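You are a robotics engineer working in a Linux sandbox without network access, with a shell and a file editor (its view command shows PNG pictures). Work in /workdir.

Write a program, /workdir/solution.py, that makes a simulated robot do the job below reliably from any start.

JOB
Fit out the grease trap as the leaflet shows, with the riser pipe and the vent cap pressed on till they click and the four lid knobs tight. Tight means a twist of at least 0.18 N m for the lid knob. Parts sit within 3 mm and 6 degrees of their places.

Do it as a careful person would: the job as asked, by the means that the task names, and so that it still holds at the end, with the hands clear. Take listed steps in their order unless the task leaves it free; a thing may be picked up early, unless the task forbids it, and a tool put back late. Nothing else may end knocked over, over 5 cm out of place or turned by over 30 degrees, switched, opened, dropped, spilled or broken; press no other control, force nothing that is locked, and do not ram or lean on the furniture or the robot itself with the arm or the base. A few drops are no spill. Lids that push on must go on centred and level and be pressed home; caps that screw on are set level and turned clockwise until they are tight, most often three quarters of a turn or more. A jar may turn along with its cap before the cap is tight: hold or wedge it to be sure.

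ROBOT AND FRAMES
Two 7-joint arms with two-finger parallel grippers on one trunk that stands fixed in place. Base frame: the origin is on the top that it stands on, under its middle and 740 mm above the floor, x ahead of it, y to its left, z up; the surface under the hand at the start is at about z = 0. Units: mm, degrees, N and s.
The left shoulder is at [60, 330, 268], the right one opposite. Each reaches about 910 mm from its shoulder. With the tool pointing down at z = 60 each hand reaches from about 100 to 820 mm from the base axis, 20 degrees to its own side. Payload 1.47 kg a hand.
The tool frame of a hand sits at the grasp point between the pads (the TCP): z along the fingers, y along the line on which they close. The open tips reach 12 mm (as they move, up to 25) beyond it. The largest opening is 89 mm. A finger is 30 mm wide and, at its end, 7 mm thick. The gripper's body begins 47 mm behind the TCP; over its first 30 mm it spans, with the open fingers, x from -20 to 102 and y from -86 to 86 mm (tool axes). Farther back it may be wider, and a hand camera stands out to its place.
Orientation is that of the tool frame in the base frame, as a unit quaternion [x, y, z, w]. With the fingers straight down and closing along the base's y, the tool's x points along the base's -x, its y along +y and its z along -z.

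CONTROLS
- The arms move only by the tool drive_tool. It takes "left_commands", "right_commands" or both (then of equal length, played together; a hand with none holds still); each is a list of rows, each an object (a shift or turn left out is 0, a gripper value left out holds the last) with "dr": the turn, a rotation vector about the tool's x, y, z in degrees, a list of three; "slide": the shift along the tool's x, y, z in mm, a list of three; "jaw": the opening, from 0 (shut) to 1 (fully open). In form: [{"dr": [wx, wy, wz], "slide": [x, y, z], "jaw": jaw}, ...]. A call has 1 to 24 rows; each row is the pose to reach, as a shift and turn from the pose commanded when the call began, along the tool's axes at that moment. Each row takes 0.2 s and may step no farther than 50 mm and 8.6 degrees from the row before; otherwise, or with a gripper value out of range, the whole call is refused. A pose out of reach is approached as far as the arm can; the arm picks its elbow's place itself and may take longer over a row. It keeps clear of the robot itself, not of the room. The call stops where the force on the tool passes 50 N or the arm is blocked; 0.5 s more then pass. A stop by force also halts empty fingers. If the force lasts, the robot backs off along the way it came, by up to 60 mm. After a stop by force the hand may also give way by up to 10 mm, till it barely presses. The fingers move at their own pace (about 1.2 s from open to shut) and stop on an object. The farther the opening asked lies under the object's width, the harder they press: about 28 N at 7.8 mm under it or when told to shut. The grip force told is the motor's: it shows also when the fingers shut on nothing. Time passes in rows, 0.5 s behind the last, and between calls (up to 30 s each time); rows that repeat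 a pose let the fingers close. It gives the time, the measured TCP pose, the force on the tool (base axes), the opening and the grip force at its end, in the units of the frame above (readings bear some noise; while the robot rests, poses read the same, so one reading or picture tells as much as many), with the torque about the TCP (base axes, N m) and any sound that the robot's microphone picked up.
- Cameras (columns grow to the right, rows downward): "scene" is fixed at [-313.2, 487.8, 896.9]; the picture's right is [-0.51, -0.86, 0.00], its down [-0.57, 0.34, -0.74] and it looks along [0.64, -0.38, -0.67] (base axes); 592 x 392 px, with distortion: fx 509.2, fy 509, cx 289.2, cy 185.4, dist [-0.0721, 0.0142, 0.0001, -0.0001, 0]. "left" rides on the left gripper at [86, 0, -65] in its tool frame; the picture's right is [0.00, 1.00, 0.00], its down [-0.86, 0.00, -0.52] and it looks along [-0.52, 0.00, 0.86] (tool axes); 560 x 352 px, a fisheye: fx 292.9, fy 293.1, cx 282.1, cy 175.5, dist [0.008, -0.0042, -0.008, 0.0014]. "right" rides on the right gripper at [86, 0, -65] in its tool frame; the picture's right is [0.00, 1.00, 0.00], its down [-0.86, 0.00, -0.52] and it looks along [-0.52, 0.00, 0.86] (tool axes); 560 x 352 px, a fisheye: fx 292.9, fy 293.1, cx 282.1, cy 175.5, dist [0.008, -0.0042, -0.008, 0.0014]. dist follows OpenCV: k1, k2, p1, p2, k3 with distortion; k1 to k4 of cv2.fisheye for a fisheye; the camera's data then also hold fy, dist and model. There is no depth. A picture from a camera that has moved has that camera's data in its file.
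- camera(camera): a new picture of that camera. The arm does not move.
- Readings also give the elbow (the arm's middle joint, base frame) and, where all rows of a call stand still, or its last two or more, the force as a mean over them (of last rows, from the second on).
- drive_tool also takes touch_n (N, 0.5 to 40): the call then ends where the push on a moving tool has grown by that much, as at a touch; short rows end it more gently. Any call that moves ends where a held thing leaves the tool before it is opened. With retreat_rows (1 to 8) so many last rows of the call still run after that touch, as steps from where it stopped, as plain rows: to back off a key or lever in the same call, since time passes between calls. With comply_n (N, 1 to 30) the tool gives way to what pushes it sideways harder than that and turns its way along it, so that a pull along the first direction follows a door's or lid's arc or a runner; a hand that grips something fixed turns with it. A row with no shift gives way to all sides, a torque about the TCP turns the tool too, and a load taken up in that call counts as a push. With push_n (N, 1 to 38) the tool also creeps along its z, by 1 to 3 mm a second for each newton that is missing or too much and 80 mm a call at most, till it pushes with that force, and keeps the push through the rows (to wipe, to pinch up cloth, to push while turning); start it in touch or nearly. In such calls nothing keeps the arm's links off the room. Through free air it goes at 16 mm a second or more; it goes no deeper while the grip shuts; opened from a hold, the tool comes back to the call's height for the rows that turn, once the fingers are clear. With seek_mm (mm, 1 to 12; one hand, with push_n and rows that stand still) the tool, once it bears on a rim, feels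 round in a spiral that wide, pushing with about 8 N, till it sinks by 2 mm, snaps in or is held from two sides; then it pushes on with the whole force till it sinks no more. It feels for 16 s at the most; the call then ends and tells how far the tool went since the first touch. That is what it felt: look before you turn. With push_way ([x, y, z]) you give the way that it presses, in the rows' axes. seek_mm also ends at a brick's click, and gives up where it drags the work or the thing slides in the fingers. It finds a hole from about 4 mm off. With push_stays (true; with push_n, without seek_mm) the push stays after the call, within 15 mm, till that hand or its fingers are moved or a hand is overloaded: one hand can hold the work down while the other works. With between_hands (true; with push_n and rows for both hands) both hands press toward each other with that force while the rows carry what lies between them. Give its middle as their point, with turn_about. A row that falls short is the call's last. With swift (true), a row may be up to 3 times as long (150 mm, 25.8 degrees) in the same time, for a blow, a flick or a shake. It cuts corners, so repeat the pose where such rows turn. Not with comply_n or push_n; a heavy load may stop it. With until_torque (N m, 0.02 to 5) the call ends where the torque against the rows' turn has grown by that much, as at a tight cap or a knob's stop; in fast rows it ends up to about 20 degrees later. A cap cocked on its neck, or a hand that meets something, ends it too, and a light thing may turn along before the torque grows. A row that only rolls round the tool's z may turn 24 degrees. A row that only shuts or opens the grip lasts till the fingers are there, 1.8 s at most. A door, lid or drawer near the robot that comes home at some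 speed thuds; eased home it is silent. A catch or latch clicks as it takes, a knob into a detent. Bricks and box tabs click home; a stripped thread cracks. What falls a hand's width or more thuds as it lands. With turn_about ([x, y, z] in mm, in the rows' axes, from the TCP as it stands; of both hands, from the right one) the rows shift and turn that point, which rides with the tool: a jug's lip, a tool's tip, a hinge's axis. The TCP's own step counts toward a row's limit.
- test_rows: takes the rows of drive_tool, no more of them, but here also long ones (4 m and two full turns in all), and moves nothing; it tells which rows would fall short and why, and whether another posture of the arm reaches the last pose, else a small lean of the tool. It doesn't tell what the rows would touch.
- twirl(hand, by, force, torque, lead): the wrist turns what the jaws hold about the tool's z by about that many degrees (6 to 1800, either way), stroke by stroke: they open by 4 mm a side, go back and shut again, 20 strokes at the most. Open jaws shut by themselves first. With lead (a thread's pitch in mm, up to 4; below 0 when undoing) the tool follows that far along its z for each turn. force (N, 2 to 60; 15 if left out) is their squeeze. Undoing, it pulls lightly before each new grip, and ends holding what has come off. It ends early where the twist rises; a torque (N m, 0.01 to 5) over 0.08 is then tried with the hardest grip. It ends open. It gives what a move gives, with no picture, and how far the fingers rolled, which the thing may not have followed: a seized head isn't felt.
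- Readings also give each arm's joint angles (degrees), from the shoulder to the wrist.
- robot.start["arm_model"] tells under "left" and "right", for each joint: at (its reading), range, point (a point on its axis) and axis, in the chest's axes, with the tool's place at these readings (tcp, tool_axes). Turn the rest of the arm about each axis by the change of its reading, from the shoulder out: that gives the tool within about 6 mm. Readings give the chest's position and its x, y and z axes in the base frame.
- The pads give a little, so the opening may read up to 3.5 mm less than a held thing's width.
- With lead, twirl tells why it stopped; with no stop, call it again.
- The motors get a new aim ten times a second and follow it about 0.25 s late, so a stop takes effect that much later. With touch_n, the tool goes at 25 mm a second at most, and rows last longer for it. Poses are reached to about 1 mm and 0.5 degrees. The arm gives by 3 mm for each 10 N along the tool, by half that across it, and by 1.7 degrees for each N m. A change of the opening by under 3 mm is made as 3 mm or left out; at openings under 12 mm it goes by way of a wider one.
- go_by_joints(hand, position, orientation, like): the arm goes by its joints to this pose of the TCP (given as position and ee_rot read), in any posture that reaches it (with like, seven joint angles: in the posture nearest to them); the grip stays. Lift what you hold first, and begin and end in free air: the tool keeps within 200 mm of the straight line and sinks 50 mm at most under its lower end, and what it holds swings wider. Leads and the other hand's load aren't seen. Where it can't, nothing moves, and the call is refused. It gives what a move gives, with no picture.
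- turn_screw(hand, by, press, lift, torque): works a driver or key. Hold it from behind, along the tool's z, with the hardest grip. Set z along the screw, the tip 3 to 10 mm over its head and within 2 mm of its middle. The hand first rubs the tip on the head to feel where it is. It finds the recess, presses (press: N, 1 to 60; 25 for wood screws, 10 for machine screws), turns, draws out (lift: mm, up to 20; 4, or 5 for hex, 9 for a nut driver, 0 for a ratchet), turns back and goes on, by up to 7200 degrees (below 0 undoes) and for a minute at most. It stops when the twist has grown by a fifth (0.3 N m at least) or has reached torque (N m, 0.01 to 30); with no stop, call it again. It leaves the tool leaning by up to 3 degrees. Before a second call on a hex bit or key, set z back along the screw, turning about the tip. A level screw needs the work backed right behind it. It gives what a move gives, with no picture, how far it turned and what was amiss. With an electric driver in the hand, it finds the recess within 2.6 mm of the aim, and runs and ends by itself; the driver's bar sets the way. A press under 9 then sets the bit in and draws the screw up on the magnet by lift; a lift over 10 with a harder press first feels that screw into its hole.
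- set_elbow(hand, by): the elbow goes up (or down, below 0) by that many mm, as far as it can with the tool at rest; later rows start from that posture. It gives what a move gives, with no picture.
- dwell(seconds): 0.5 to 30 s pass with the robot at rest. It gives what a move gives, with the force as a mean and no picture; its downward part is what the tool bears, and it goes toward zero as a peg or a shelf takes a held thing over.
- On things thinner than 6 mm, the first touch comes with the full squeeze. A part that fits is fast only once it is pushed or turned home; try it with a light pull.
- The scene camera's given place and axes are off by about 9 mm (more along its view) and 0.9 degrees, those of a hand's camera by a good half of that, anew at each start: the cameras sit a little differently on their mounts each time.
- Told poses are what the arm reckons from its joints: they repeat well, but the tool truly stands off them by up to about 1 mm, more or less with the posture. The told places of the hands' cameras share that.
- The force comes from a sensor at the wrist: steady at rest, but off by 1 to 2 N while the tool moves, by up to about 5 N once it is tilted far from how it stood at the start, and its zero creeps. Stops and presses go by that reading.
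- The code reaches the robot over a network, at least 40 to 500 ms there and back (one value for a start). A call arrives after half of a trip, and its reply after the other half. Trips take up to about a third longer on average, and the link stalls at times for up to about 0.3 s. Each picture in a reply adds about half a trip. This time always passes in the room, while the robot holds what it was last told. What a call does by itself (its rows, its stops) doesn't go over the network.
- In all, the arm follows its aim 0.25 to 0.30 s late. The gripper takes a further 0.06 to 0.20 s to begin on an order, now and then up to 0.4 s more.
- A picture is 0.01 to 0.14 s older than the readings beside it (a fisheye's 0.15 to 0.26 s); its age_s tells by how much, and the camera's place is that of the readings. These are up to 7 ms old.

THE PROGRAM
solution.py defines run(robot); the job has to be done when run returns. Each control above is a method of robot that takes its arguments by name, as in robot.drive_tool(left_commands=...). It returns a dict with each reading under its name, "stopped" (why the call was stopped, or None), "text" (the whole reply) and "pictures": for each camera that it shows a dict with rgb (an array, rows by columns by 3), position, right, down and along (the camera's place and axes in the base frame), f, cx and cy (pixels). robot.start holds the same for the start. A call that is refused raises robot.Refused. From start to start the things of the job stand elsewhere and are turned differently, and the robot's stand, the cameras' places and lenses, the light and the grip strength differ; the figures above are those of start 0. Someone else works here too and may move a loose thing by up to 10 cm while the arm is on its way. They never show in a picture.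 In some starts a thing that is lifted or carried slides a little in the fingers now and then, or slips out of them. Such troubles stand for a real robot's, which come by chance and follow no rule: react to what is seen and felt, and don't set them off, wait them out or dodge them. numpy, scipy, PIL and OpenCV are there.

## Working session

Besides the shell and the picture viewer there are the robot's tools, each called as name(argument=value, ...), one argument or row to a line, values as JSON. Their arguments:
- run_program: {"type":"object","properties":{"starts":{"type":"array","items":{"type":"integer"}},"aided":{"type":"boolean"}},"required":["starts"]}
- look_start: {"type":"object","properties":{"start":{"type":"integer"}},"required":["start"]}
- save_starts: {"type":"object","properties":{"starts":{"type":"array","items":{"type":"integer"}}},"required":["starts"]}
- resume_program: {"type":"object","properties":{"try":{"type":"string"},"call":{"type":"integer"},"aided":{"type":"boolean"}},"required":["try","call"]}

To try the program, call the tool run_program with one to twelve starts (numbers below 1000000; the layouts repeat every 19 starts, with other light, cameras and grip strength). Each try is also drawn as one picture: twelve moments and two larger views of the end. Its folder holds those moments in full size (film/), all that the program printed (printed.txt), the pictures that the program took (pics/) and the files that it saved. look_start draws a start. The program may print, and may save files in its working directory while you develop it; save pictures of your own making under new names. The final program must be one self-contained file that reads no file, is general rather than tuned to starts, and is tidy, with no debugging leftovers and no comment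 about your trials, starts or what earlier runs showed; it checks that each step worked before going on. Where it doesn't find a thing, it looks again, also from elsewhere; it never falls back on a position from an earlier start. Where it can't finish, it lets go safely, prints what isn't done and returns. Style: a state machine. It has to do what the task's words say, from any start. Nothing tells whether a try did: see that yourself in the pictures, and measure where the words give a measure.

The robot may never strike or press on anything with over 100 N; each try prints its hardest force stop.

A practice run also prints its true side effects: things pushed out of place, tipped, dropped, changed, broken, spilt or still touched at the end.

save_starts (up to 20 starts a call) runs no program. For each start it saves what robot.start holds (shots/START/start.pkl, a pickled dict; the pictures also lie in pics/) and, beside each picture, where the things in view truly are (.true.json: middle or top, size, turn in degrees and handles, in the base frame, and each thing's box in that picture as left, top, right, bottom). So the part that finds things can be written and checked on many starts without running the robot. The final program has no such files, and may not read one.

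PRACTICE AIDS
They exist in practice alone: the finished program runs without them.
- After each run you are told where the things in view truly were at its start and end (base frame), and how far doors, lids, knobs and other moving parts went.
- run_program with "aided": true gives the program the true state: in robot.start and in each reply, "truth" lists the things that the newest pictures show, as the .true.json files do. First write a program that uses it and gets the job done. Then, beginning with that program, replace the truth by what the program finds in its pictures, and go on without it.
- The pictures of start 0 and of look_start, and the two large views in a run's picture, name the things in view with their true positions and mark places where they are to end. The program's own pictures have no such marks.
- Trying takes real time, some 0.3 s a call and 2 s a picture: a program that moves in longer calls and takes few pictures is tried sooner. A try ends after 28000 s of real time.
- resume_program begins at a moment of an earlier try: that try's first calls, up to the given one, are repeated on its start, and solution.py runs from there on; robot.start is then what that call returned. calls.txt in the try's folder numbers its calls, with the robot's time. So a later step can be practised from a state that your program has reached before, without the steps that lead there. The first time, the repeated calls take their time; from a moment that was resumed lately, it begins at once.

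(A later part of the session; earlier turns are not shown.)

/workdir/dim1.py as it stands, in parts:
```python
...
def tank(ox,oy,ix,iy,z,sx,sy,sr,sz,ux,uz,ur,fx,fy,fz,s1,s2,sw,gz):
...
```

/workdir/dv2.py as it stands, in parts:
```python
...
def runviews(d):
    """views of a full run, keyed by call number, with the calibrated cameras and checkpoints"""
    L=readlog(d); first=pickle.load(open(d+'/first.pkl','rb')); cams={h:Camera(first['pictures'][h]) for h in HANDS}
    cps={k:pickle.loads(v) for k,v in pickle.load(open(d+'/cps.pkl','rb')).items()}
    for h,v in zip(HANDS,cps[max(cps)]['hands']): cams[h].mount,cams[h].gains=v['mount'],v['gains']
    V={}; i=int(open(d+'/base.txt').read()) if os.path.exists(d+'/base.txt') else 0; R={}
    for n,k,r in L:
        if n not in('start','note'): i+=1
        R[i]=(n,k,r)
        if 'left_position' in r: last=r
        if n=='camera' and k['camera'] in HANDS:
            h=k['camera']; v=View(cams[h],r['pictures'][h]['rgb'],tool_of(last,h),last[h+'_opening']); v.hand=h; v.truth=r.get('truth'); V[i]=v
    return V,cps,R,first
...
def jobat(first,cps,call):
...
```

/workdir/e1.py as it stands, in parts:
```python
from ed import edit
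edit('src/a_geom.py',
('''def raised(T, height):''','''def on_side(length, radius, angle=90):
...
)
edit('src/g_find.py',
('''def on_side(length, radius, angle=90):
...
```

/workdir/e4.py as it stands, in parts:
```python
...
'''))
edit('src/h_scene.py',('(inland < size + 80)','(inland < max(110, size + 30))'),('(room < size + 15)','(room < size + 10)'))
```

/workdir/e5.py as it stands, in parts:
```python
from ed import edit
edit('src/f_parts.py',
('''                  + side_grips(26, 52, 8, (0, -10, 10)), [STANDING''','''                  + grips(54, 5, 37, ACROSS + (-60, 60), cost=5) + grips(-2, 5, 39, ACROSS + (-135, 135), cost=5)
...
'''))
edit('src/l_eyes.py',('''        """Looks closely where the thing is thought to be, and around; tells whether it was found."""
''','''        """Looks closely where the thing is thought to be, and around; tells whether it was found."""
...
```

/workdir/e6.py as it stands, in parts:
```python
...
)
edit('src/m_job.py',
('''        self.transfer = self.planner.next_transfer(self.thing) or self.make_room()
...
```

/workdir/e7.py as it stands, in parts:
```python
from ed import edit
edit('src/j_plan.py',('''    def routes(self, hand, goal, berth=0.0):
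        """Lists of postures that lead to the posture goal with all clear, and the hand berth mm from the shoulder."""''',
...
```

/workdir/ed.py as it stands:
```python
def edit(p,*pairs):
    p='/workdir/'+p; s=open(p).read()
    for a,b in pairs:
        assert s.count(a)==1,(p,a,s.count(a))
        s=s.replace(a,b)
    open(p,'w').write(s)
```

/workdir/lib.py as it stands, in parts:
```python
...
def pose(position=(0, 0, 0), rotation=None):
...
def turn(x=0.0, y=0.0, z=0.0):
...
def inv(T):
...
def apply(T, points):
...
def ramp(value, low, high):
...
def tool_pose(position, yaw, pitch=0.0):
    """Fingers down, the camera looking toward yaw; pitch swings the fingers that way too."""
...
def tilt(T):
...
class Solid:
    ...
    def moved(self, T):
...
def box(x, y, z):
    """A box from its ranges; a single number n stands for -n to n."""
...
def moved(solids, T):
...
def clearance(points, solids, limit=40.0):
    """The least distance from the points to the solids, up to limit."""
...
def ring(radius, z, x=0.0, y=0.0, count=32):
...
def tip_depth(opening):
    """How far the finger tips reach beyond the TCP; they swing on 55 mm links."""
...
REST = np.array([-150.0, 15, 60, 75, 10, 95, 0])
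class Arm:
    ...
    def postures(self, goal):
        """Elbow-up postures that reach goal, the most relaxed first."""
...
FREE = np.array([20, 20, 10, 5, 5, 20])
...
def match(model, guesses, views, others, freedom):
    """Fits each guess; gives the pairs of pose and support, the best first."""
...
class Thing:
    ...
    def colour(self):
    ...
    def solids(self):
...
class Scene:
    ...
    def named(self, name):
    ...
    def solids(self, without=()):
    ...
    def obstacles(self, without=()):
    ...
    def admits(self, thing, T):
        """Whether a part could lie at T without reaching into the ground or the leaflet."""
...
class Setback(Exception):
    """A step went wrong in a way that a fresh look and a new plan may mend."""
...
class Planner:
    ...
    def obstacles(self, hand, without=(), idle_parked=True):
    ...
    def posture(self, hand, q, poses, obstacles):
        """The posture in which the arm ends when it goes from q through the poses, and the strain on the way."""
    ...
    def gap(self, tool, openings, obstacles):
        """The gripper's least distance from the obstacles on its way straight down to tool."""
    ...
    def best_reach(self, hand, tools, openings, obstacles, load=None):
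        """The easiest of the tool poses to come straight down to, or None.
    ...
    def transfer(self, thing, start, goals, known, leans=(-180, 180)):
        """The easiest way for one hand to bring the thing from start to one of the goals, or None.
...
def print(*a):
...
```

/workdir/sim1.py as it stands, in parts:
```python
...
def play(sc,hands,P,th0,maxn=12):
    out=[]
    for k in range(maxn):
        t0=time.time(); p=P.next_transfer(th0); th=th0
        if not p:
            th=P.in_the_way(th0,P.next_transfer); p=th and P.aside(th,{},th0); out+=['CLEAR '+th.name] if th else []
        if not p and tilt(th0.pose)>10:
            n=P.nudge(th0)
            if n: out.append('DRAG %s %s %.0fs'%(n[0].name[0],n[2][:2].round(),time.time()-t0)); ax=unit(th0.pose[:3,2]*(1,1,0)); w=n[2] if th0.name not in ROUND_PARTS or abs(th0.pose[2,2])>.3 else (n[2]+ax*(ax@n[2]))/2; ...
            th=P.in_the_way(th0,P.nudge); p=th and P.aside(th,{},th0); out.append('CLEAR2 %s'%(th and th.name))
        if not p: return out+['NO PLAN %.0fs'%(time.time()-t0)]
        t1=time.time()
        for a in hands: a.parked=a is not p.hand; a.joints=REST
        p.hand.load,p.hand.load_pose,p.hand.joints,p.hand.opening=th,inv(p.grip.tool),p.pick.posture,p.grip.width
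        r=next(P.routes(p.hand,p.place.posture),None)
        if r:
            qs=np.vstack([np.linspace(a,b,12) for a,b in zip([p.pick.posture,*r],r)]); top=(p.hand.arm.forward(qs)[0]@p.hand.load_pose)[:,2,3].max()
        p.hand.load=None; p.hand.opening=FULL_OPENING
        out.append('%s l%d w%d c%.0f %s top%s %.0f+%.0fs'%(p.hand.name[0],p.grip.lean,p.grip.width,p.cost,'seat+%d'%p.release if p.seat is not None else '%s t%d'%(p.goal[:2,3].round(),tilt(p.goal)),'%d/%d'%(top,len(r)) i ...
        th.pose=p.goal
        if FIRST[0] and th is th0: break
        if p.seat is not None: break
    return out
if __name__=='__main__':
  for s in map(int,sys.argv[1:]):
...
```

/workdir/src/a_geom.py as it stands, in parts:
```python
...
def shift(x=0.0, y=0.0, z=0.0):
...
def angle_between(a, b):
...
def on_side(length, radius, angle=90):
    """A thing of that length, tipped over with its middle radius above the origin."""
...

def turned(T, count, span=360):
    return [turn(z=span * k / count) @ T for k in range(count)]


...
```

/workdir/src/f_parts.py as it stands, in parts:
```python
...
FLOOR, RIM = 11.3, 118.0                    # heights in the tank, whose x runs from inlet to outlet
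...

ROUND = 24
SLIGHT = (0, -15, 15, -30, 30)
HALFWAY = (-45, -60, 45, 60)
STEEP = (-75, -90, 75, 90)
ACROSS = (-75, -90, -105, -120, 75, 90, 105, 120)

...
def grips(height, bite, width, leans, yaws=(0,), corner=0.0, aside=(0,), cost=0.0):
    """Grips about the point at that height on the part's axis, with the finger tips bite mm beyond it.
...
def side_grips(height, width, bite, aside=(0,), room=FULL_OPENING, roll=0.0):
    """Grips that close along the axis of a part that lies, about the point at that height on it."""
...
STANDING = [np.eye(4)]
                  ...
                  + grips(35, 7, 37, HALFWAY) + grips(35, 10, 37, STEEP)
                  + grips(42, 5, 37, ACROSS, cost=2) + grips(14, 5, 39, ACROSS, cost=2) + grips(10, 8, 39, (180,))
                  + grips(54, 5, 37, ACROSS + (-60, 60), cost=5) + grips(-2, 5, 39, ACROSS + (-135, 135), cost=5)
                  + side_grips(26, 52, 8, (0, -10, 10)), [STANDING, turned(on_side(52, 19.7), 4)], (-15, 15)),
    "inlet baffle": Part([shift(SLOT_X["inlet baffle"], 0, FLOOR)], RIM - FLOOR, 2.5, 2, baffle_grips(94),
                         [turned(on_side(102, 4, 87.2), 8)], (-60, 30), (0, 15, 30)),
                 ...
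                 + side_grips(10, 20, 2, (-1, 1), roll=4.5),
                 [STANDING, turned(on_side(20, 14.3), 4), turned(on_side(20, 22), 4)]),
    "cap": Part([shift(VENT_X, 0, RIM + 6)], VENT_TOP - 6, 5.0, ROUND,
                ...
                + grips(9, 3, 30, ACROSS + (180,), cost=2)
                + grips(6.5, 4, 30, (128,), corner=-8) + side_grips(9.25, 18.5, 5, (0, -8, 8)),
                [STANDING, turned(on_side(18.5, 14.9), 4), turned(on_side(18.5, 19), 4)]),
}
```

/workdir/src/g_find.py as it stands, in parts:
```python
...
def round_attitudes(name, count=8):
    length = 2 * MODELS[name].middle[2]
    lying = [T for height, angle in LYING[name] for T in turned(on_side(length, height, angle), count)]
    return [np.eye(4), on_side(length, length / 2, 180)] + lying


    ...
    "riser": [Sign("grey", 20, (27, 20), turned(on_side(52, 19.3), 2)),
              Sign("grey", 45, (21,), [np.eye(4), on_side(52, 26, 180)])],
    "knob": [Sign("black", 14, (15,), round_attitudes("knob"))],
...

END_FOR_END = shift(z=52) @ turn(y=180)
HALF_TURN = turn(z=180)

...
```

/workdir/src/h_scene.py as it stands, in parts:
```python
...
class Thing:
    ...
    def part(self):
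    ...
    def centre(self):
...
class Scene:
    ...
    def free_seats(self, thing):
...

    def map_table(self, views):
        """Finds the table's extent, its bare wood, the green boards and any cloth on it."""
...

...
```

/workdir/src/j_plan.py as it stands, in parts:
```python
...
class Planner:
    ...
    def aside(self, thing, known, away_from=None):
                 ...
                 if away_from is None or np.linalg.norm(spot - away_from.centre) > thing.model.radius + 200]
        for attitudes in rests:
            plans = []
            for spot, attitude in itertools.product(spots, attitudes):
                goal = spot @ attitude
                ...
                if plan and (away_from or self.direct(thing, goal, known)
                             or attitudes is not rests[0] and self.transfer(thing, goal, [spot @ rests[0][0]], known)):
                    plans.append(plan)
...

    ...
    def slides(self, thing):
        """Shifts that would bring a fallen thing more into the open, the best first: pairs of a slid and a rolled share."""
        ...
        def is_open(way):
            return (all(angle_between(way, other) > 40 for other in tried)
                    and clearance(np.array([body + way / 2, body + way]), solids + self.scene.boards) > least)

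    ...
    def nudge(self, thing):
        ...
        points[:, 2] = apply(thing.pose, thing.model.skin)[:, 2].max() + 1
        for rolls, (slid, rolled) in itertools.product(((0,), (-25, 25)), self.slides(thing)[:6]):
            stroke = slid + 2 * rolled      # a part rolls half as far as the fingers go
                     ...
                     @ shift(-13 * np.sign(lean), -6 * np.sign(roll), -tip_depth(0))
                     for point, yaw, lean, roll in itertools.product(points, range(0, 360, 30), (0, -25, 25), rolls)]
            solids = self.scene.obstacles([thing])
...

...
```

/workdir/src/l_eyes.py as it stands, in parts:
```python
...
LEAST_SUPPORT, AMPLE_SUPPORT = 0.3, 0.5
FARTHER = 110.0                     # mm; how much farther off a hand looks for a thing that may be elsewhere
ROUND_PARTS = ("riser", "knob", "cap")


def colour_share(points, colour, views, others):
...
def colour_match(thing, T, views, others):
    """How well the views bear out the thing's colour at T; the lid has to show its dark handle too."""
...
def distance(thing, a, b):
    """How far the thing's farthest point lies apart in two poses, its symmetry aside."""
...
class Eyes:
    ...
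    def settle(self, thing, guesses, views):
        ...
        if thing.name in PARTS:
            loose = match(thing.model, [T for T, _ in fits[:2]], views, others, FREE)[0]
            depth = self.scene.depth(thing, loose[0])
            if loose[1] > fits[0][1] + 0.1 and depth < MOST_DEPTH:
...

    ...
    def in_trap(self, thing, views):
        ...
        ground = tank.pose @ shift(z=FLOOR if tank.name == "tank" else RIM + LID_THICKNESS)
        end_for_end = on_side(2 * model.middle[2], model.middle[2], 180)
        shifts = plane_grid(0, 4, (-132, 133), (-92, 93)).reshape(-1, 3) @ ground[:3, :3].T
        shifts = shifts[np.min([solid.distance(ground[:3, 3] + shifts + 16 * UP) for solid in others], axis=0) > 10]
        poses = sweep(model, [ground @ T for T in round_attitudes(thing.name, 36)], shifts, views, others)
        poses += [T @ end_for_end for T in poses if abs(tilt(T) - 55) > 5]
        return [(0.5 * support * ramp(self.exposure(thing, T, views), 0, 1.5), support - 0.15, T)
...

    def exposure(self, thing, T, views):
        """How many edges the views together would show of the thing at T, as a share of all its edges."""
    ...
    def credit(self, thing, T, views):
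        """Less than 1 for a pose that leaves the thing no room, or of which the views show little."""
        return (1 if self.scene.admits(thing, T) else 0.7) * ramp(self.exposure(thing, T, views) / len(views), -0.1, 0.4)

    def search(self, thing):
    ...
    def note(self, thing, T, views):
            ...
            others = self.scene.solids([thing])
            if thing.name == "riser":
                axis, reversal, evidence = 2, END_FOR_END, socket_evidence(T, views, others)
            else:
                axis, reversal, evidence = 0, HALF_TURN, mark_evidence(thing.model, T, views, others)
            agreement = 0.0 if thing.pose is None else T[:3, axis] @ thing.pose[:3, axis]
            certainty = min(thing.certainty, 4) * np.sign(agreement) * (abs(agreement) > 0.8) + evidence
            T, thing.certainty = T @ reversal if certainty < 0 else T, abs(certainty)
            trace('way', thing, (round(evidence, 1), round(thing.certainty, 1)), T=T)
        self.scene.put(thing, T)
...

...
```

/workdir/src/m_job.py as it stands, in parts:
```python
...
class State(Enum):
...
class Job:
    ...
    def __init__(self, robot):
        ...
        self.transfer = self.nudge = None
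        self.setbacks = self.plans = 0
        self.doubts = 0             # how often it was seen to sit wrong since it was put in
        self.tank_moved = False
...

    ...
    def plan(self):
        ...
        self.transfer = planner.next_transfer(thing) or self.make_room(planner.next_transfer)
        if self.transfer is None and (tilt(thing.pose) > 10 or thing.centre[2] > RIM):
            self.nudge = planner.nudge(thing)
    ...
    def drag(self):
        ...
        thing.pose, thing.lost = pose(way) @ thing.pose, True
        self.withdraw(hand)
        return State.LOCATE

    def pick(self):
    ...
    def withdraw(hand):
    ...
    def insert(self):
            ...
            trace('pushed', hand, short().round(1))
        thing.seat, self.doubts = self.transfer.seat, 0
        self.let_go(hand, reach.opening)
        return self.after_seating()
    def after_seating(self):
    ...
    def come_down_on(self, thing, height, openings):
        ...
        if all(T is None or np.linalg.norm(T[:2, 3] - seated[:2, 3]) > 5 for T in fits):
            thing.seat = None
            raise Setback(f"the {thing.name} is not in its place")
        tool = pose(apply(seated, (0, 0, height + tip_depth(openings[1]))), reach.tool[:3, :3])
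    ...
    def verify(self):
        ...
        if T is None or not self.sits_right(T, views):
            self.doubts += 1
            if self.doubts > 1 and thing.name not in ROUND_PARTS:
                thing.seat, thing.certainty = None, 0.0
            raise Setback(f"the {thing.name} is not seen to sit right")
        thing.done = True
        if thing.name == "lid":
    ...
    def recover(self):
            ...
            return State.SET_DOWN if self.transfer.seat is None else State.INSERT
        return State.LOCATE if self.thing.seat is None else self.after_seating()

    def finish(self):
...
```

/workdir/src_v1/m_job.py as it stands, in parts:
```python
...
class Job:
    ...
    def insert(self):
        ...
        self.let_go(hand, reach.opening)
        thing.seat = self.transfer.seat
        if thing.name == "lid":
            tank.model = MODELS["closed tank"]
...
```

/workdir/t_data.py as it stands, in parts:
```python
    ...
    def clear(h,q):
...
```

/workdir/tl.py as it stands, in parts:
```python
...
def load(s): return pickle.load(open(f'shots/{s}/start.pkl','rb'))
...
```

View /workdir/v.png

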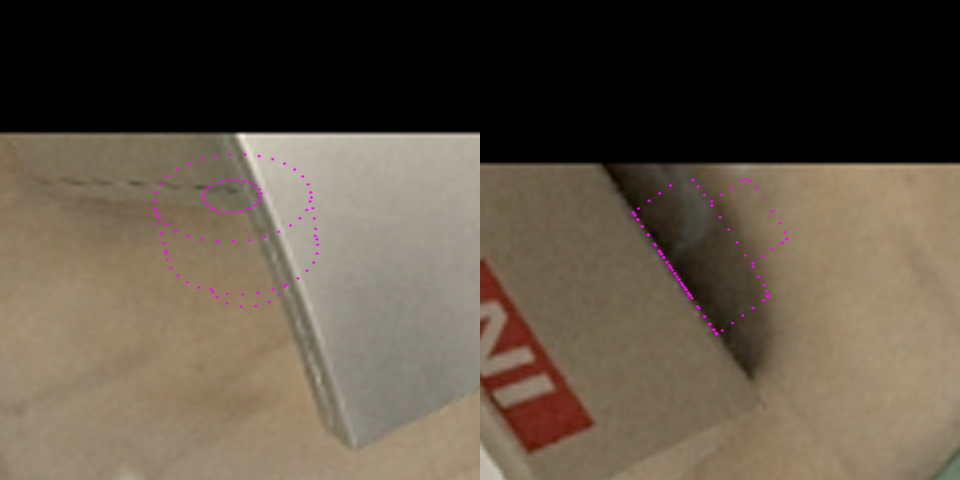

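```bash
cd /workdir; cat > /tmp/e.py <<'EOF'
from ed import edit
edit('src/l_eyes.py',
('''            loose = match(thing.model, [T for T, _ in fits[:2]], views, others, FREE)[0]
''','''            guesses = [T for T, _ in fits[:2]]
            if thing.name in ROUND_PARTS and LEAST_SUPPORT < fits[0][1] < 0.7:
                middle = pose(apply(guesses[0], thing.model.middle))
                guesses += [middle @ turn(*axis) @ inv(middle) @ guesses[0] for axis in ring(20, 0, count=8)[:, :3]]
            loose = match(thing.model, guesses, views, others, FREE)[0]
'''),
('''        """Less than 1 for a pose that leaves the thing no room, or of which the views show little."""
        return (1 if self.scene.admits(thing, T) else 0.7) * ramp(self.exposure(thing, T, views) / len(views), -0.1, 0.4)
''','''        """Less than 1 for a pose without room, far from the last one, little seen, or seen in the wrong colour."""
        way = np.linalg.norm(apply(T, thing.model.middle) - thing.centre) * (not thing.lost)
        return ((1 if self.scene.admits(thing, T) else 0.7) * (1 - 0.25 * ramp(way, 20, 80))
                * ramp(self.exposure(thing, T, views) / len(views), -0.1, 0.4)
                * ramp(colour_match(thing, T, views, self.scene.solids([thing])), -0.9, 0.7))
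'''))
EOF
PYTHONPATH=. python3 /tmp/e.py; python3 t83.py
```

```text
047_start167 247 true [246.0, 170.0, 20.0] 55 -> (array([ 0.7, -1.8, -0.2]), 55) 1s
      (w0.52 s0.63 c1.00 d2 t55) (w0.07 s0.17 c0.98 d12 t90)
047_start171 190 true [236.0, 182.0, 20.0] 55 -> (array([-1.1,  0.1, -0.2]), 55) 1s
      (w0.61 s0.73 c0.99 d1 t55) (w0.02 s0.11 c0.74 d22 t90)
047_start169 159 true [322.0, -141.0, 133.0] 55 -> (array([ 0.6,  0.4, -0.2]), 55) 10s
      (w0.29 s0.42 c1.00 d1 t55) (w0.20 s0.37 c1.00 d4 t0) (w0.19 s0.23 c0.71 d189 t55) (w0.18 s0.21 c1.00 d5 t55)
047_start167 396 true [399.0, -240.0, 134.0] 90 -> (array([-1.3,  0.7,  0.5]), 90) 9s
      (w0.27 s0.77 c0.62 d191 t99) (w0.35 s0.56 c1.00 d2 t90) (w0.20 s0.36 c1.00 d8 t27) (w0.13 s0.33 c0.79 d153 t16)
047_start167 167 true [185.0, 153.0, 14.0] 158 -> (array([-0.2, -0.4,  0.7]), 156) 1s
      (w0.40 s0.61 c1.00 d1 t156) (w0.10 s0.17 c1.00 d2 t0)
047_start171 163 true [205.0, 176.0, 16.0] 151 -> (array([0.2, 0.6, 0.5]), 168) 1s
      (w0.34 s0.66 c0.75 d143 t65) (w0.41 s0.56 c1.00 d1 t168) (w0.20 s0.33 c1.00 d5 t15)
047_start160 201 true [268.0, 84.0, 21.0] 90 -> (array([-0.4, -0.6,  0.5]), 90) 2s
      (w0.45 s0.63 c1.00 d1 t90) (w0.33 s0.63 c1.00 d1 t90) (w0.06 s0.15 c0.75 d91 t90)
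```

```bash
cd /workdir; cat > /tmp/e.py <<'EOF'
from ed import edit
edit('src/l_eyes.py',
('''        """Less than 1 for a pose without room, far from the last one, little seen, or seen in the wrong colour."""''',
'''        """Less than 1 for a pose that leaves no room, lies far from the last one, or is little seen."""'''),
('''-0.1, 0.4)
                * ramp(colour_match(thing, T, views, self.scene.solids([thing])), -0.9, 0.7))''','''-0.1, 0.4))'''),
('''ROUND_PARTS = ("riser", "knob", "cap")
''',''))
edit('src/f_parts.py',
('''ROUND = 24
''','''ROUND_PARTS = ("riser", "knob", "cap")
ROUND = 24                                  # how many turns stand for a round part's symmetry
'''))
edit('src/h_scene.py',
('''    def map_table(self, views):''','''    def seat_under(self, thing):
        """The seat on which a round part already stands, or None."""
        upright = tilt(thing.pose) < 15 or thing.name == "riser" and tilt(thing.pose) > 165
        for seat in self.free_seats(thing) if thing.name in ROUND_PARTS and upright else ():
            off = thing.centre - apply(self.tank.pose @ seat, thing.model.middle)
            if np.linalg.norm(off[:2]) < 5 and abs(off[2]) < thing.part.slack + 3:
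                return seat
        return None

    def map_table(self, views):'''))
edit('src/m_job.py',
('''        if thing.name == "riser":
            seat, = thing.part.seats
            off = thing.centre - apply(tank.pose @ seat, thing.model.middle)
            if np.linalg.norm(off[:2]) < 5 and abs(off[2]) < thing.part.slack + 3:
                thing.seat = seat
                return State.PRESS
        return State.PLAN
''','''        thing.seat, self.doubts = self.scene.seat_under(thing), 0
        return State.PLAN if thing.seat is None else self.after_seating()
'''),
('''(tilt(thing.pose) > 10 or thing.centre[2] > RIM):''','''(thing.name in ROUND_PARTS or tilt(thing.pose) > 10 or thing.centre[2] > RIM):'''),
('''                self.withdraw(hand)
                raise Setback(f"the hand met something above the {thing.name}")''','''                self.withdraw(hand)
                thing.lost = True
                raise Setback(f"the hand met something above the {thing.name}")'''),
('''        thing.seat, self.doubts = self.transfer.seat, 0
''','''        thing.seat = self.transfer.seat
'''),
('''            thing.seat = None
            raise Setback(f"the {thing.name} is not in its place")''','''            thing.seat, thing.lost = None, True
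            raise Setback(f"the {thing.name} is not in its place")'''),
('''            self.doubts += 1
            if self.doubts > 1 and thing.name not in ROUND_PARTS:
                thing.seat, thing.certainty = None, 0.0
''',''),
('''        return State.LOCATE if self.thing.seat is None else self.after_seating()
''','''        self.doubts += 1
        if self.thing.seat is not None and self.doubts > 1 + (self.thing.name in ROUND_PARTS):
            self.thing.seat, self.thing.certainty, self.thing.lost = None, 0.0, True
        return State.LOCATE if self.thing.seat is None else self.after_seating()
'''),
('''# how often it was seen to sit wrong since it was put in''','''# how many setbacks there were since it was last located'''))
EOF
PYTHONPATH=. python3 /tmp/e.py; cat > sim7.py <<'EOF'
from sim1 import *
from dv2 import jobat
def last_plan(d,name,which=-1):
    d='runs/'+d; first=pickle.load(open(d+'/first.pkl','rb')); cps={k:pickle.loads(v) for k,v in pickle.load(open(d+'/cps.pkl','rb')).items()}
    ks=[k for k,c in sorted(cps.items()) if c['thing'] is not None and c['things'][c['thing']]['model']==name and c['state'] in('PLAN','PICK','DRAG','RECOVER','LOCATE','FINISH') and not c['things'][c['thing']]['lost'] and c['job']['setbacks']>=2]
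    job=jobat(first,cps,ks[which]); job.planner.refused.clear()
    for h in job.hands: h.joints=REST; h.parked=True; h.load=None
    return job
if __name__=='__main__':
  for a in sys.argv[1:]:
    d,name,w=a.split(':'); job=last_plan(d,name.replace('_',' '),int(w)); th=job.thing; t=time.time()
    print(a,th.centre.round(),'t%d'%tilt(th.pose),apply(inv(job.scene.tank.pose),th.centre).round(),' | '.join(play(job.scene,job.hands,job.planner,th,9)),'%.0fs'%(time.time()-t))
EOF
sed -i 's/if not p and tilt(th0.pose)>10:/if not p:/' sim1.py
OMP_NUM_THREADS=1 python3 sim7.py 047_start162:knob:-1 047_start163:cap:0 047_start163:cap:-1 047_start167:cap:0 047_start167:cap:-1; for s in 163 167; do awk '/DROPPED cap/{f=1} f{print}' runs/047_start$s/trace.txt | grep "drag\|plan \|inspect" | sed 's/\[(0.*)\] at/at/' | cut -c1-140 | head -12; done
```

```text
047_start162:knob:-1 [237. -23.  14.] t79 [-38. -98.  14.] CLEAR2 None | NO PLAN 12s 12s
047_start163:cap:0 [ 386. -269.  130.] t179 [ 58.  50. 130.] DRAG l [42. 17.] 15s | DRAG l [45.  0.] 14s | r l120 w30 c18 [ 400. -429.] t89 top209/2 6+0s | r l90 w30 c16 seat+0 top284/1 1+0s 36s
047_start163:cap:-1 [ 429. -139.   10.] t180 [-72.  92.  10.] CLEAR2 None | NO PLAN 16s 16s
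047_start167:cap:0 [ 467. -212.   10.] t180 [ 51. 132.  10.] CLEAR2 None | NO PLAN 10s 10s
047_start167:cap:-1 [ 467. -212.   10.] t180 [ 51. 132.  10.] CLEAR2 None | NO PLAN 10s 10s
   288 inspect cap at [ 386.1 -269.2  130.1] t179.6 err [ 0.1 -0.2 -0.9] true t180
   294 inspect cap at [ 385.8 -269.4  130.1] t179.6 err [-0.2 -0.4 -0.9] true t180
   294 drag left (array([ 385.83, -269.32,  164.99]), 0, array([41.57, 17.22,  0.  ])) 
   304 dragged left (array([ 424.4, -254.3,  164.2]), array([-2.6, -2. ,  8.9]), '') 
   320 inspect cap at [ 428.1 -251.7  130.1] t179.6 err [ 0.1 -0.7 -0.9] true t180
   326 inspect cap at [ 427.5 -251.6  130.1] t179.6 err [-0.5 -0.6 -0.9] true t180
   326 drag left (array([ 428.19, -252.79,  168.18]), 25, array([45.,  0.,  0.])) 
   336 dragged left (array([ 473.3, -252.4,  124.3]), array([ 0. , -1.2, -1.1]), '') 
   348 inspect cap at [ 429.7 -139.1    9.8] t180.0 err [ 0.7 -1.1 -0.2] true t180
   348 inspect knob at [ 443.  -156.2   13.5] t90.0 err [-20.  -89.2   3.5] true t0
   354 inspect cap at [ 428.9 -138.8    9.8] t180.0 err [-0.1 -0.8 -0.2] true t180
   360 inspect cap at [ 429.3 -138.6    9.8] t180.0 err [ 0.3 -0.6 -0.2] true t180
   471 inspect cap at [ 466.2 -213.7    9.8] t180.0 err [-1.8 -2.7 -0.2] true t180
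   478 inspect cap at [ 466.7 -212.1    9.8] t180.0 err [-1.3 -1.1 -0.2] true t180
   486 inspect cap at [ 466.9 -212.1    9.8] t180.0 err [-1.1 -1.1 -0.2] true t180
   494 inspect cap at [ 466.8 -212.     9.8] t180.0 err [-1.2 -1.  -0.2] true t180
   502 inspect cap at [ 466.7 -212.6    9.8] t180.0 err [-1.3 -1.6 -0.2] true t180
   508 inspect cap at [ 467.3 -212.2    9.8] t180.0 err [-0.7 -1.2 -0.2] true t180
   514 inspect cap at [ 466.9 -211.8    9.8] t180.0 err [-1.1 -0.8 -0.2] true t180
   520 inspect cap at [ 466.9 -211.9    9.7] t180.0 err [-1.1 -0.9 -0.3] true t180
   528 inspect cap at [ 466.7 -212.     9.8] t180.0 err [-1.3 -1.  -0.2] true t180
   534 inspect cap at [ 467.1 -211.7    9.8] t180.0 err [-0.9 -0.7 -0.2] true t180
```

```bash
cd /workdir; cat > /tmp/e.py <<'EOF'
from ed import edit
edit('src/f_parts.py',
('''+ side_grips(26, 52, 8, (0, -10, 10)), [STANDING, turned(on_side(52, 19.7), 4)], (-15, 15)),''',
 '''+ side_grips(26, 52, 8, (0, -10, 10)),
                  [STANDING, turned(on_side(52, 19.7), 4), [upside_down(52)]], (-15, 15)),'''),
('grips(10, 8, 39, (180,))','grips(10, 8, 39, REVERSED)'),
('turned(on_side(20, 22), 4)]','turned(on_side(20, 22), 4), [upside_down(20)]]'),
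('turned(on_side(18.5, 19), 4)]','turned(on_side(18.5, 19), 4), [upside_down(18.5)]]'),
('grips(6.5, 4, 30, (128,), corner=-8)','grips(6.5, 4, 30, REVERSED[1:] + (128,), corner=-8)'),
('''ACROSS = (''','''REVERSED = (180, -165, 165, -150, 150)
ACROSS = ('''))
edit('src/a_geom.py',
('''def turned(''','''def upside_down(length):
    return on_side(length, length / 2, 180)


def turned('''))
edit('src/g_find.py',
('on_side(length, length / 2, 180)]','upside_down(length)]'),
('on_side(52, 26, 180)','upside_down(52)'),
('''END_FOR_END = shift(z=52) @ turn(y=180)
''',''))
edit('src/l_eyes.py',
('''        end_for_end = on_side(2 * model.middle[2], model.middle[2], 180)
''',''),
('T @ end_for_end for','T @ upside_down(2 * model.middle[2]) for'),
('2, END_FOR_END, socket','2, upside_down(52), socket'))
edit('src/j_plan.py',
('''        for attitudes in rests:
            plans = []
''','''        for rank, attitudes in enumerate(rests):
            better = [T for group in rests[:rank] for T in group] if tilt(attitudes[0]) > 135 else rests[0][:min(rank, 1)]
            plans = []
'''),
('''                             or attitudes is not rests[0] and self.transfer(thing, goal, [spot @ rests[0][0]], known)):''',
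 '''                             or any(self.transfer(thing, goal, [spot @ T], known) for T in better)):'''),
('''            return (all(angle_between(way, other) > 40 for other in tried)
''','''            stays_up = thing.centre[2] < RIM or box(120, 82, 999).moved(self.scene.tank.pose).distance(thing.centre + way) < 0
            return (stays_up and all(angle_between(way, other) > 40 for other in tried)
'''),
('''        for rolls, (slid, rolled) in itertools.product(((0,), (-25, 25)), self.slides(thing)[:6]):''',
 '''        stances = (((0, -25, 25), (0,)), ((0, -25, 25), (-25, 25)), ((-45, 45), (0, -25, 25)))
        for (leans, rolls), (slid, rolled) in itertools.product(stances, self.slides(thing)[:6]):'''),
('range(0, 360, 30), (0, -25, 25), rolls)]','range(0, 360, 30), leans, rolls)]'))
EOF
PYTHONPATH=. python3 /tmp/e.py; sh mklib.sh; (OMP_NUM_THREADS=1 python3 sim7.py 047_start162:knob:0 047_start162:knob:-1 047_start163:cap:0 & OMP_NUM_THREADS=1 python3 sim7.py 047_start163:cap:-1 047_start167:cap:0 047_start167:knob:0; wait);  awk '/DROPPED knob/{f=1} f{print}' runs/047_start162/trace.txt | grep "drag\|plan \|inspect knob" | sed 's/\[(0.*)\] at/at/' | cut -c1-140 | head -22
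```

```text
047_start162:knob:0 [238. -22.  14.] t89 [-39. -97.  13.] CLEAR2 None | NO PLAN 15s 15s
047_start163:cap:-1 [ 429. -139.   10.] t180 [-72.  92.  10.] CLEAR2 None | NO PLAN 22s 22s
047_start162:knob:-1 [237. -23.  14.] t79 [-38. -98.  14.] CLEAR2 None | NO PLAN 14s 14s
047_start167:cap:0 [ 467. -212.   10.] t180 [ 51. 132.  10.] CLEAR2 None | NO PLAN 13s 13s
047_start167:knob:0 [186. 153.  13.] t167 [-313. -149.   13.] DRAG l [-3. -8.] 15s | r l128 w27 c26 [234. 132.] t89 top207/1 11+0s | r l60 w27 c13 seat+0 top239/1 3+0s 29s
047_start163:cap:0 [ 386. -269.  130.] t179 [ 58.  50. 130.] r l165 w30 c23 [ 376. -432.] t180 top203/1 34+0s | r l128 w30 c22 [ 376. -441.] t89 top203/1 11+0s | r l90 w30 c15 seat+0 top284/1 1+0s 45s
   159 inspect knob at [248.3  49.9  18.4] t82.8 err [14.3 75.9  8.4] true t0
   220 inspect knob at [336.5  68.9 131. ] t0.0 err [102.5  94.9 121. ] true t0
   230 inspect knob at [ 409.5 -723.2   13.5] t90.0 err [ 175.5 -697.2    3.5] true t0
   291 inspect knob at [240.8 -18.8  13.5] t90.0 err [6.8 7.2 3.5] true t0
   297 inspect knob at [ 253.  -139.6   13.5] t90.0 err [  19.  -113.6    3.5] true t0
   311 inspect knob at [240.  -19.6  13.5] t90.0 err [6.  6.4 3.5] true t0
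   322 inspect knob at [319.5 -22.8 135.3] t90.0 err [ 85.5   3.2 125.3] true t0
   333 inspect knob at [429.   32.9 131. ] t0.0 err [ -41.  -120.1  113. ] true t0
   341 inspect knob at [ 456.3 -688.1   10. ] t180.0 err [ 222.3 -662.1    0. ] true t0
   405 inspect knob at [ 441.7 -698.9   13.5] t90.0 err [ 207.7 -672.9    3.5] true t0
   414 inspect knob at [406.9  69.9 135.3] t90.0 err [-63.1 -83.1 117.3] true t0
   474 inspect knob at [237.7 -22.3  13.5] t90.0 err [3.7 3.7 3.5] true t0
   480 inspect knob at [237.7 -21.7  13.5] t90.0 err [3.7 4.3 3.5] true t0
   486 inspect knob at [237.2 -23.   13.7] t79.3 err [3.2 3.  3.7] true t0
   492 inspect knob at [236.8 -22.4  13.7] t79.3 err [2.8 3.6 3.7] true t0
   498 inspect knob at [237.  -22.9  13.7] t79.3 err [3.  3.1 3.7] true t0
   504 inspect knob at [236.7 -22.8  13.7] t79.3 err [2.7 3.2 3.7] true t0
   510 inspect knob at [237.1 -22.5  13.7] t79.3 err [3.1 3.5 3.7] true t0
   plan cap right lean -15 w 30 cost 10.2 (3.4 4.8) op 49 41 seat+0 [ 335. -150.  126.] tilt 0
   plan cap right lean -15 w 30 cost 10.2 (3.9 4.8) op 49 41 seat+0 [ 335. -150.  126.] tilt 0
   plan cap right lean 15 w 30 cost 10.4 (2.7 5.8) op 49 41 seat+0 [ 335. -150.  126.] tilt 0
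```

```bash
cd /workdir; cat > t85.py <<'EOF'
from sim7 import *
job=last_plan('047_start162','knob',-1); th=job.thing; P=job.planner
print('slides',[(a.round(),b.round()) for a,b in P.slides(th)][:6])
th.pose=shift(234,-26,0); print('slides',[(a.round()) for a,b in P.slides(th)][:6]); print(play(job.scene,job.hands,P,th))
for a in ('047_start163','047_start167'):
    job=last_plan(a,'cap',-1); th=job.thing; P=job.planner; print('slides',[(a.round()) for a,b in P.slides(th)][:6]); print(job.scene.named('leaflet')[0].pose[:3,3])
    solids=job.scene.obstacles([th]); point=np.r_[th.centre[:2],20]
    g=[(round(P.gap(tool_pose(point,yaw,lean)@turn(x=roll)@shift(-13*np.sign(lean),-6*np.sign(roll),-tip_depth(0)),(0,),solids),1),yaw,lean,roll) for yaw in range(0,360,15) for lean in (0,-12,12,-25,25,-45,45) for roll in (0,-12,12,-25,25,-35,35)]
    print(sorted(g)[::-1][:8])
EOF
OMP_NUM_THREADS=1 python3 t85.py
```

```text
slides [(array([-37., -26.,   0.]), array([-7., 10., -0.])), (array([-37., -26.,   0.]), array([ 0., -0.,  0.])), (array([-37., -26.,   0.]), array([  7., -10.,   0.])), (array([-16., -12.,   0.]), array([-7., 10., -0.])), (array([-16., -12.,   0.]), array([ 0., -0.,  0.])), (array([-16., -12.,   0.]), array([  7., -10.,   0.]))]
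slides [array([-45.,   0.,   0.]), array([-42., -17.,   0.]), array([-42.,  17.,   0.]), array([-32., -32.,   0.]), array([-32.,  32.,   0.]), array([-22.,   0.,   0.])]
['CLEAR2 None', 'NO PLAN 44s']
slides [array([ 42., -17.,   0.]), array([45.,  0.,  0.]), array([42., 17.,  0.]), array([ 32., -32.,   0.]), array([32., 32.,  0.]), array([ 17., -42.,   0.])]
[ 508.32 -210.49    0.  ]
[(-1.2, 345, -25, 0), (-1.2, 15, -25, 0), (-1.2, 15, -45, 25), (-1.2, 0, -25, 25), (-1.2, 0, -25, -25), (-1.3, 330, -45, -12), (-1.3, 270, 25, 0), (-1.3, 210, 0, 0)]
slides [array([17., 42.,  0.]), array([20.,  8.,  0.]), array([16., 16.,  0.]), array([22.,  0.,  0.]), array([20., -8.,  0.]), array([ 8., 20.,  0.])]
[ 509.16 -173.52    0.  ]
[(5.7, 15, -25, 12), (5.6, 30, -25, 0), (5.3, 345, -25, -12), (5.1, 330, -25, 0), (4.1, 45, -25, -12), (3.6, 345, -25, -25), (3.4, 15, -25, 25), (3.3, 315, -25, 12)]
```

```bash
cd /workdir; cat > t85.py <<'EOF'
from sim7 import *
job=last_plan('047_start162','knob',-1); th=job.thing; P=job.planner
th.pose=shift(234,-26,0)
solids=job.scene.obstacles([th]); point=np.r_[th.centre[:2],21]
tl=lambda yaw,lean,roll:tool_pose(point,yaw,lean)@turn(x=roll)@shift(-13*np.sign(lean),-6*np.sign(roll),-tip_depth(0))
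g=[(round(P.gap(tl(yaw,lean,roll),(0,),solids),1),yaw,lean,roll) for yaw in range(0,360,15) for lean in (0,-12,12,-25,25,-35,35,-45,45,-60,60) for roll in (0,-12,12,-25,25,-35,35,-45,45)]
g=[x for x in sorted(g)[::-1] if x[0]>2.5]; print(len(g))
for h in job.hands:
    ob=P.obstacles(h,[th]); out=[]
    for x in g:
        T=tl(*x[1:]); gp=P.gap(T,(0,),ob); ps=h.arm.postures(T) if gp>2.5 else []
        r=P.best_reach(h,[T],[(0,0)],ob) if ps else None
        out.append((gp>2.5,bool(ps),bool(r)))
        if r and sum(o[2] for o in out)<7: print(h.name,x,round(r.cost,1),r.posture.round())
    print(h.name,np.sum(out,axis=0))
EOF
OMP_NUM_THREADS=1 python3 t85.py
```

```text
10
left (5.8, 180, -60, 35) 6.8 [ 66.  22.  30. 110. -50. 108. 131.]
left (5.7, 165, -60, 45) 7.4 [ 68.  20.  30. 113. -53. 108. 126.]
left (5.1, 195, -60, 25) 6.7 [ 91.  19.   0. 109. -41. 102. 131.]
left [3 3 3]
right [3 1 0]
```

```bash
cd /workdir; sed -i '/self.dbg = found/d' src/l_eyes.py; sed -i 's/stances = (((0, -25, 25), (0,)), ((0, -25, 25), (-25, 25)), ((-45, 45), (0, -25, 25)))/stances = (((0, -25, 25), (0,)), ((0, -25, 25), (-25, 25)), ((-45, -60, 45), (0, -30, 30)))/' src/j_plan.py
echo "dict(hook='h3.py',until='lid',onebaffle=1,speed=40,seed=8,skip=['riser'],drops={'inlet baffle':(0,1.1),'outlet baffle':(0,1.1),'basket':(0,1.1)})" > cfg.txt; ./build.sh devlog.py devrun.py
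```

```text
(no output)
```

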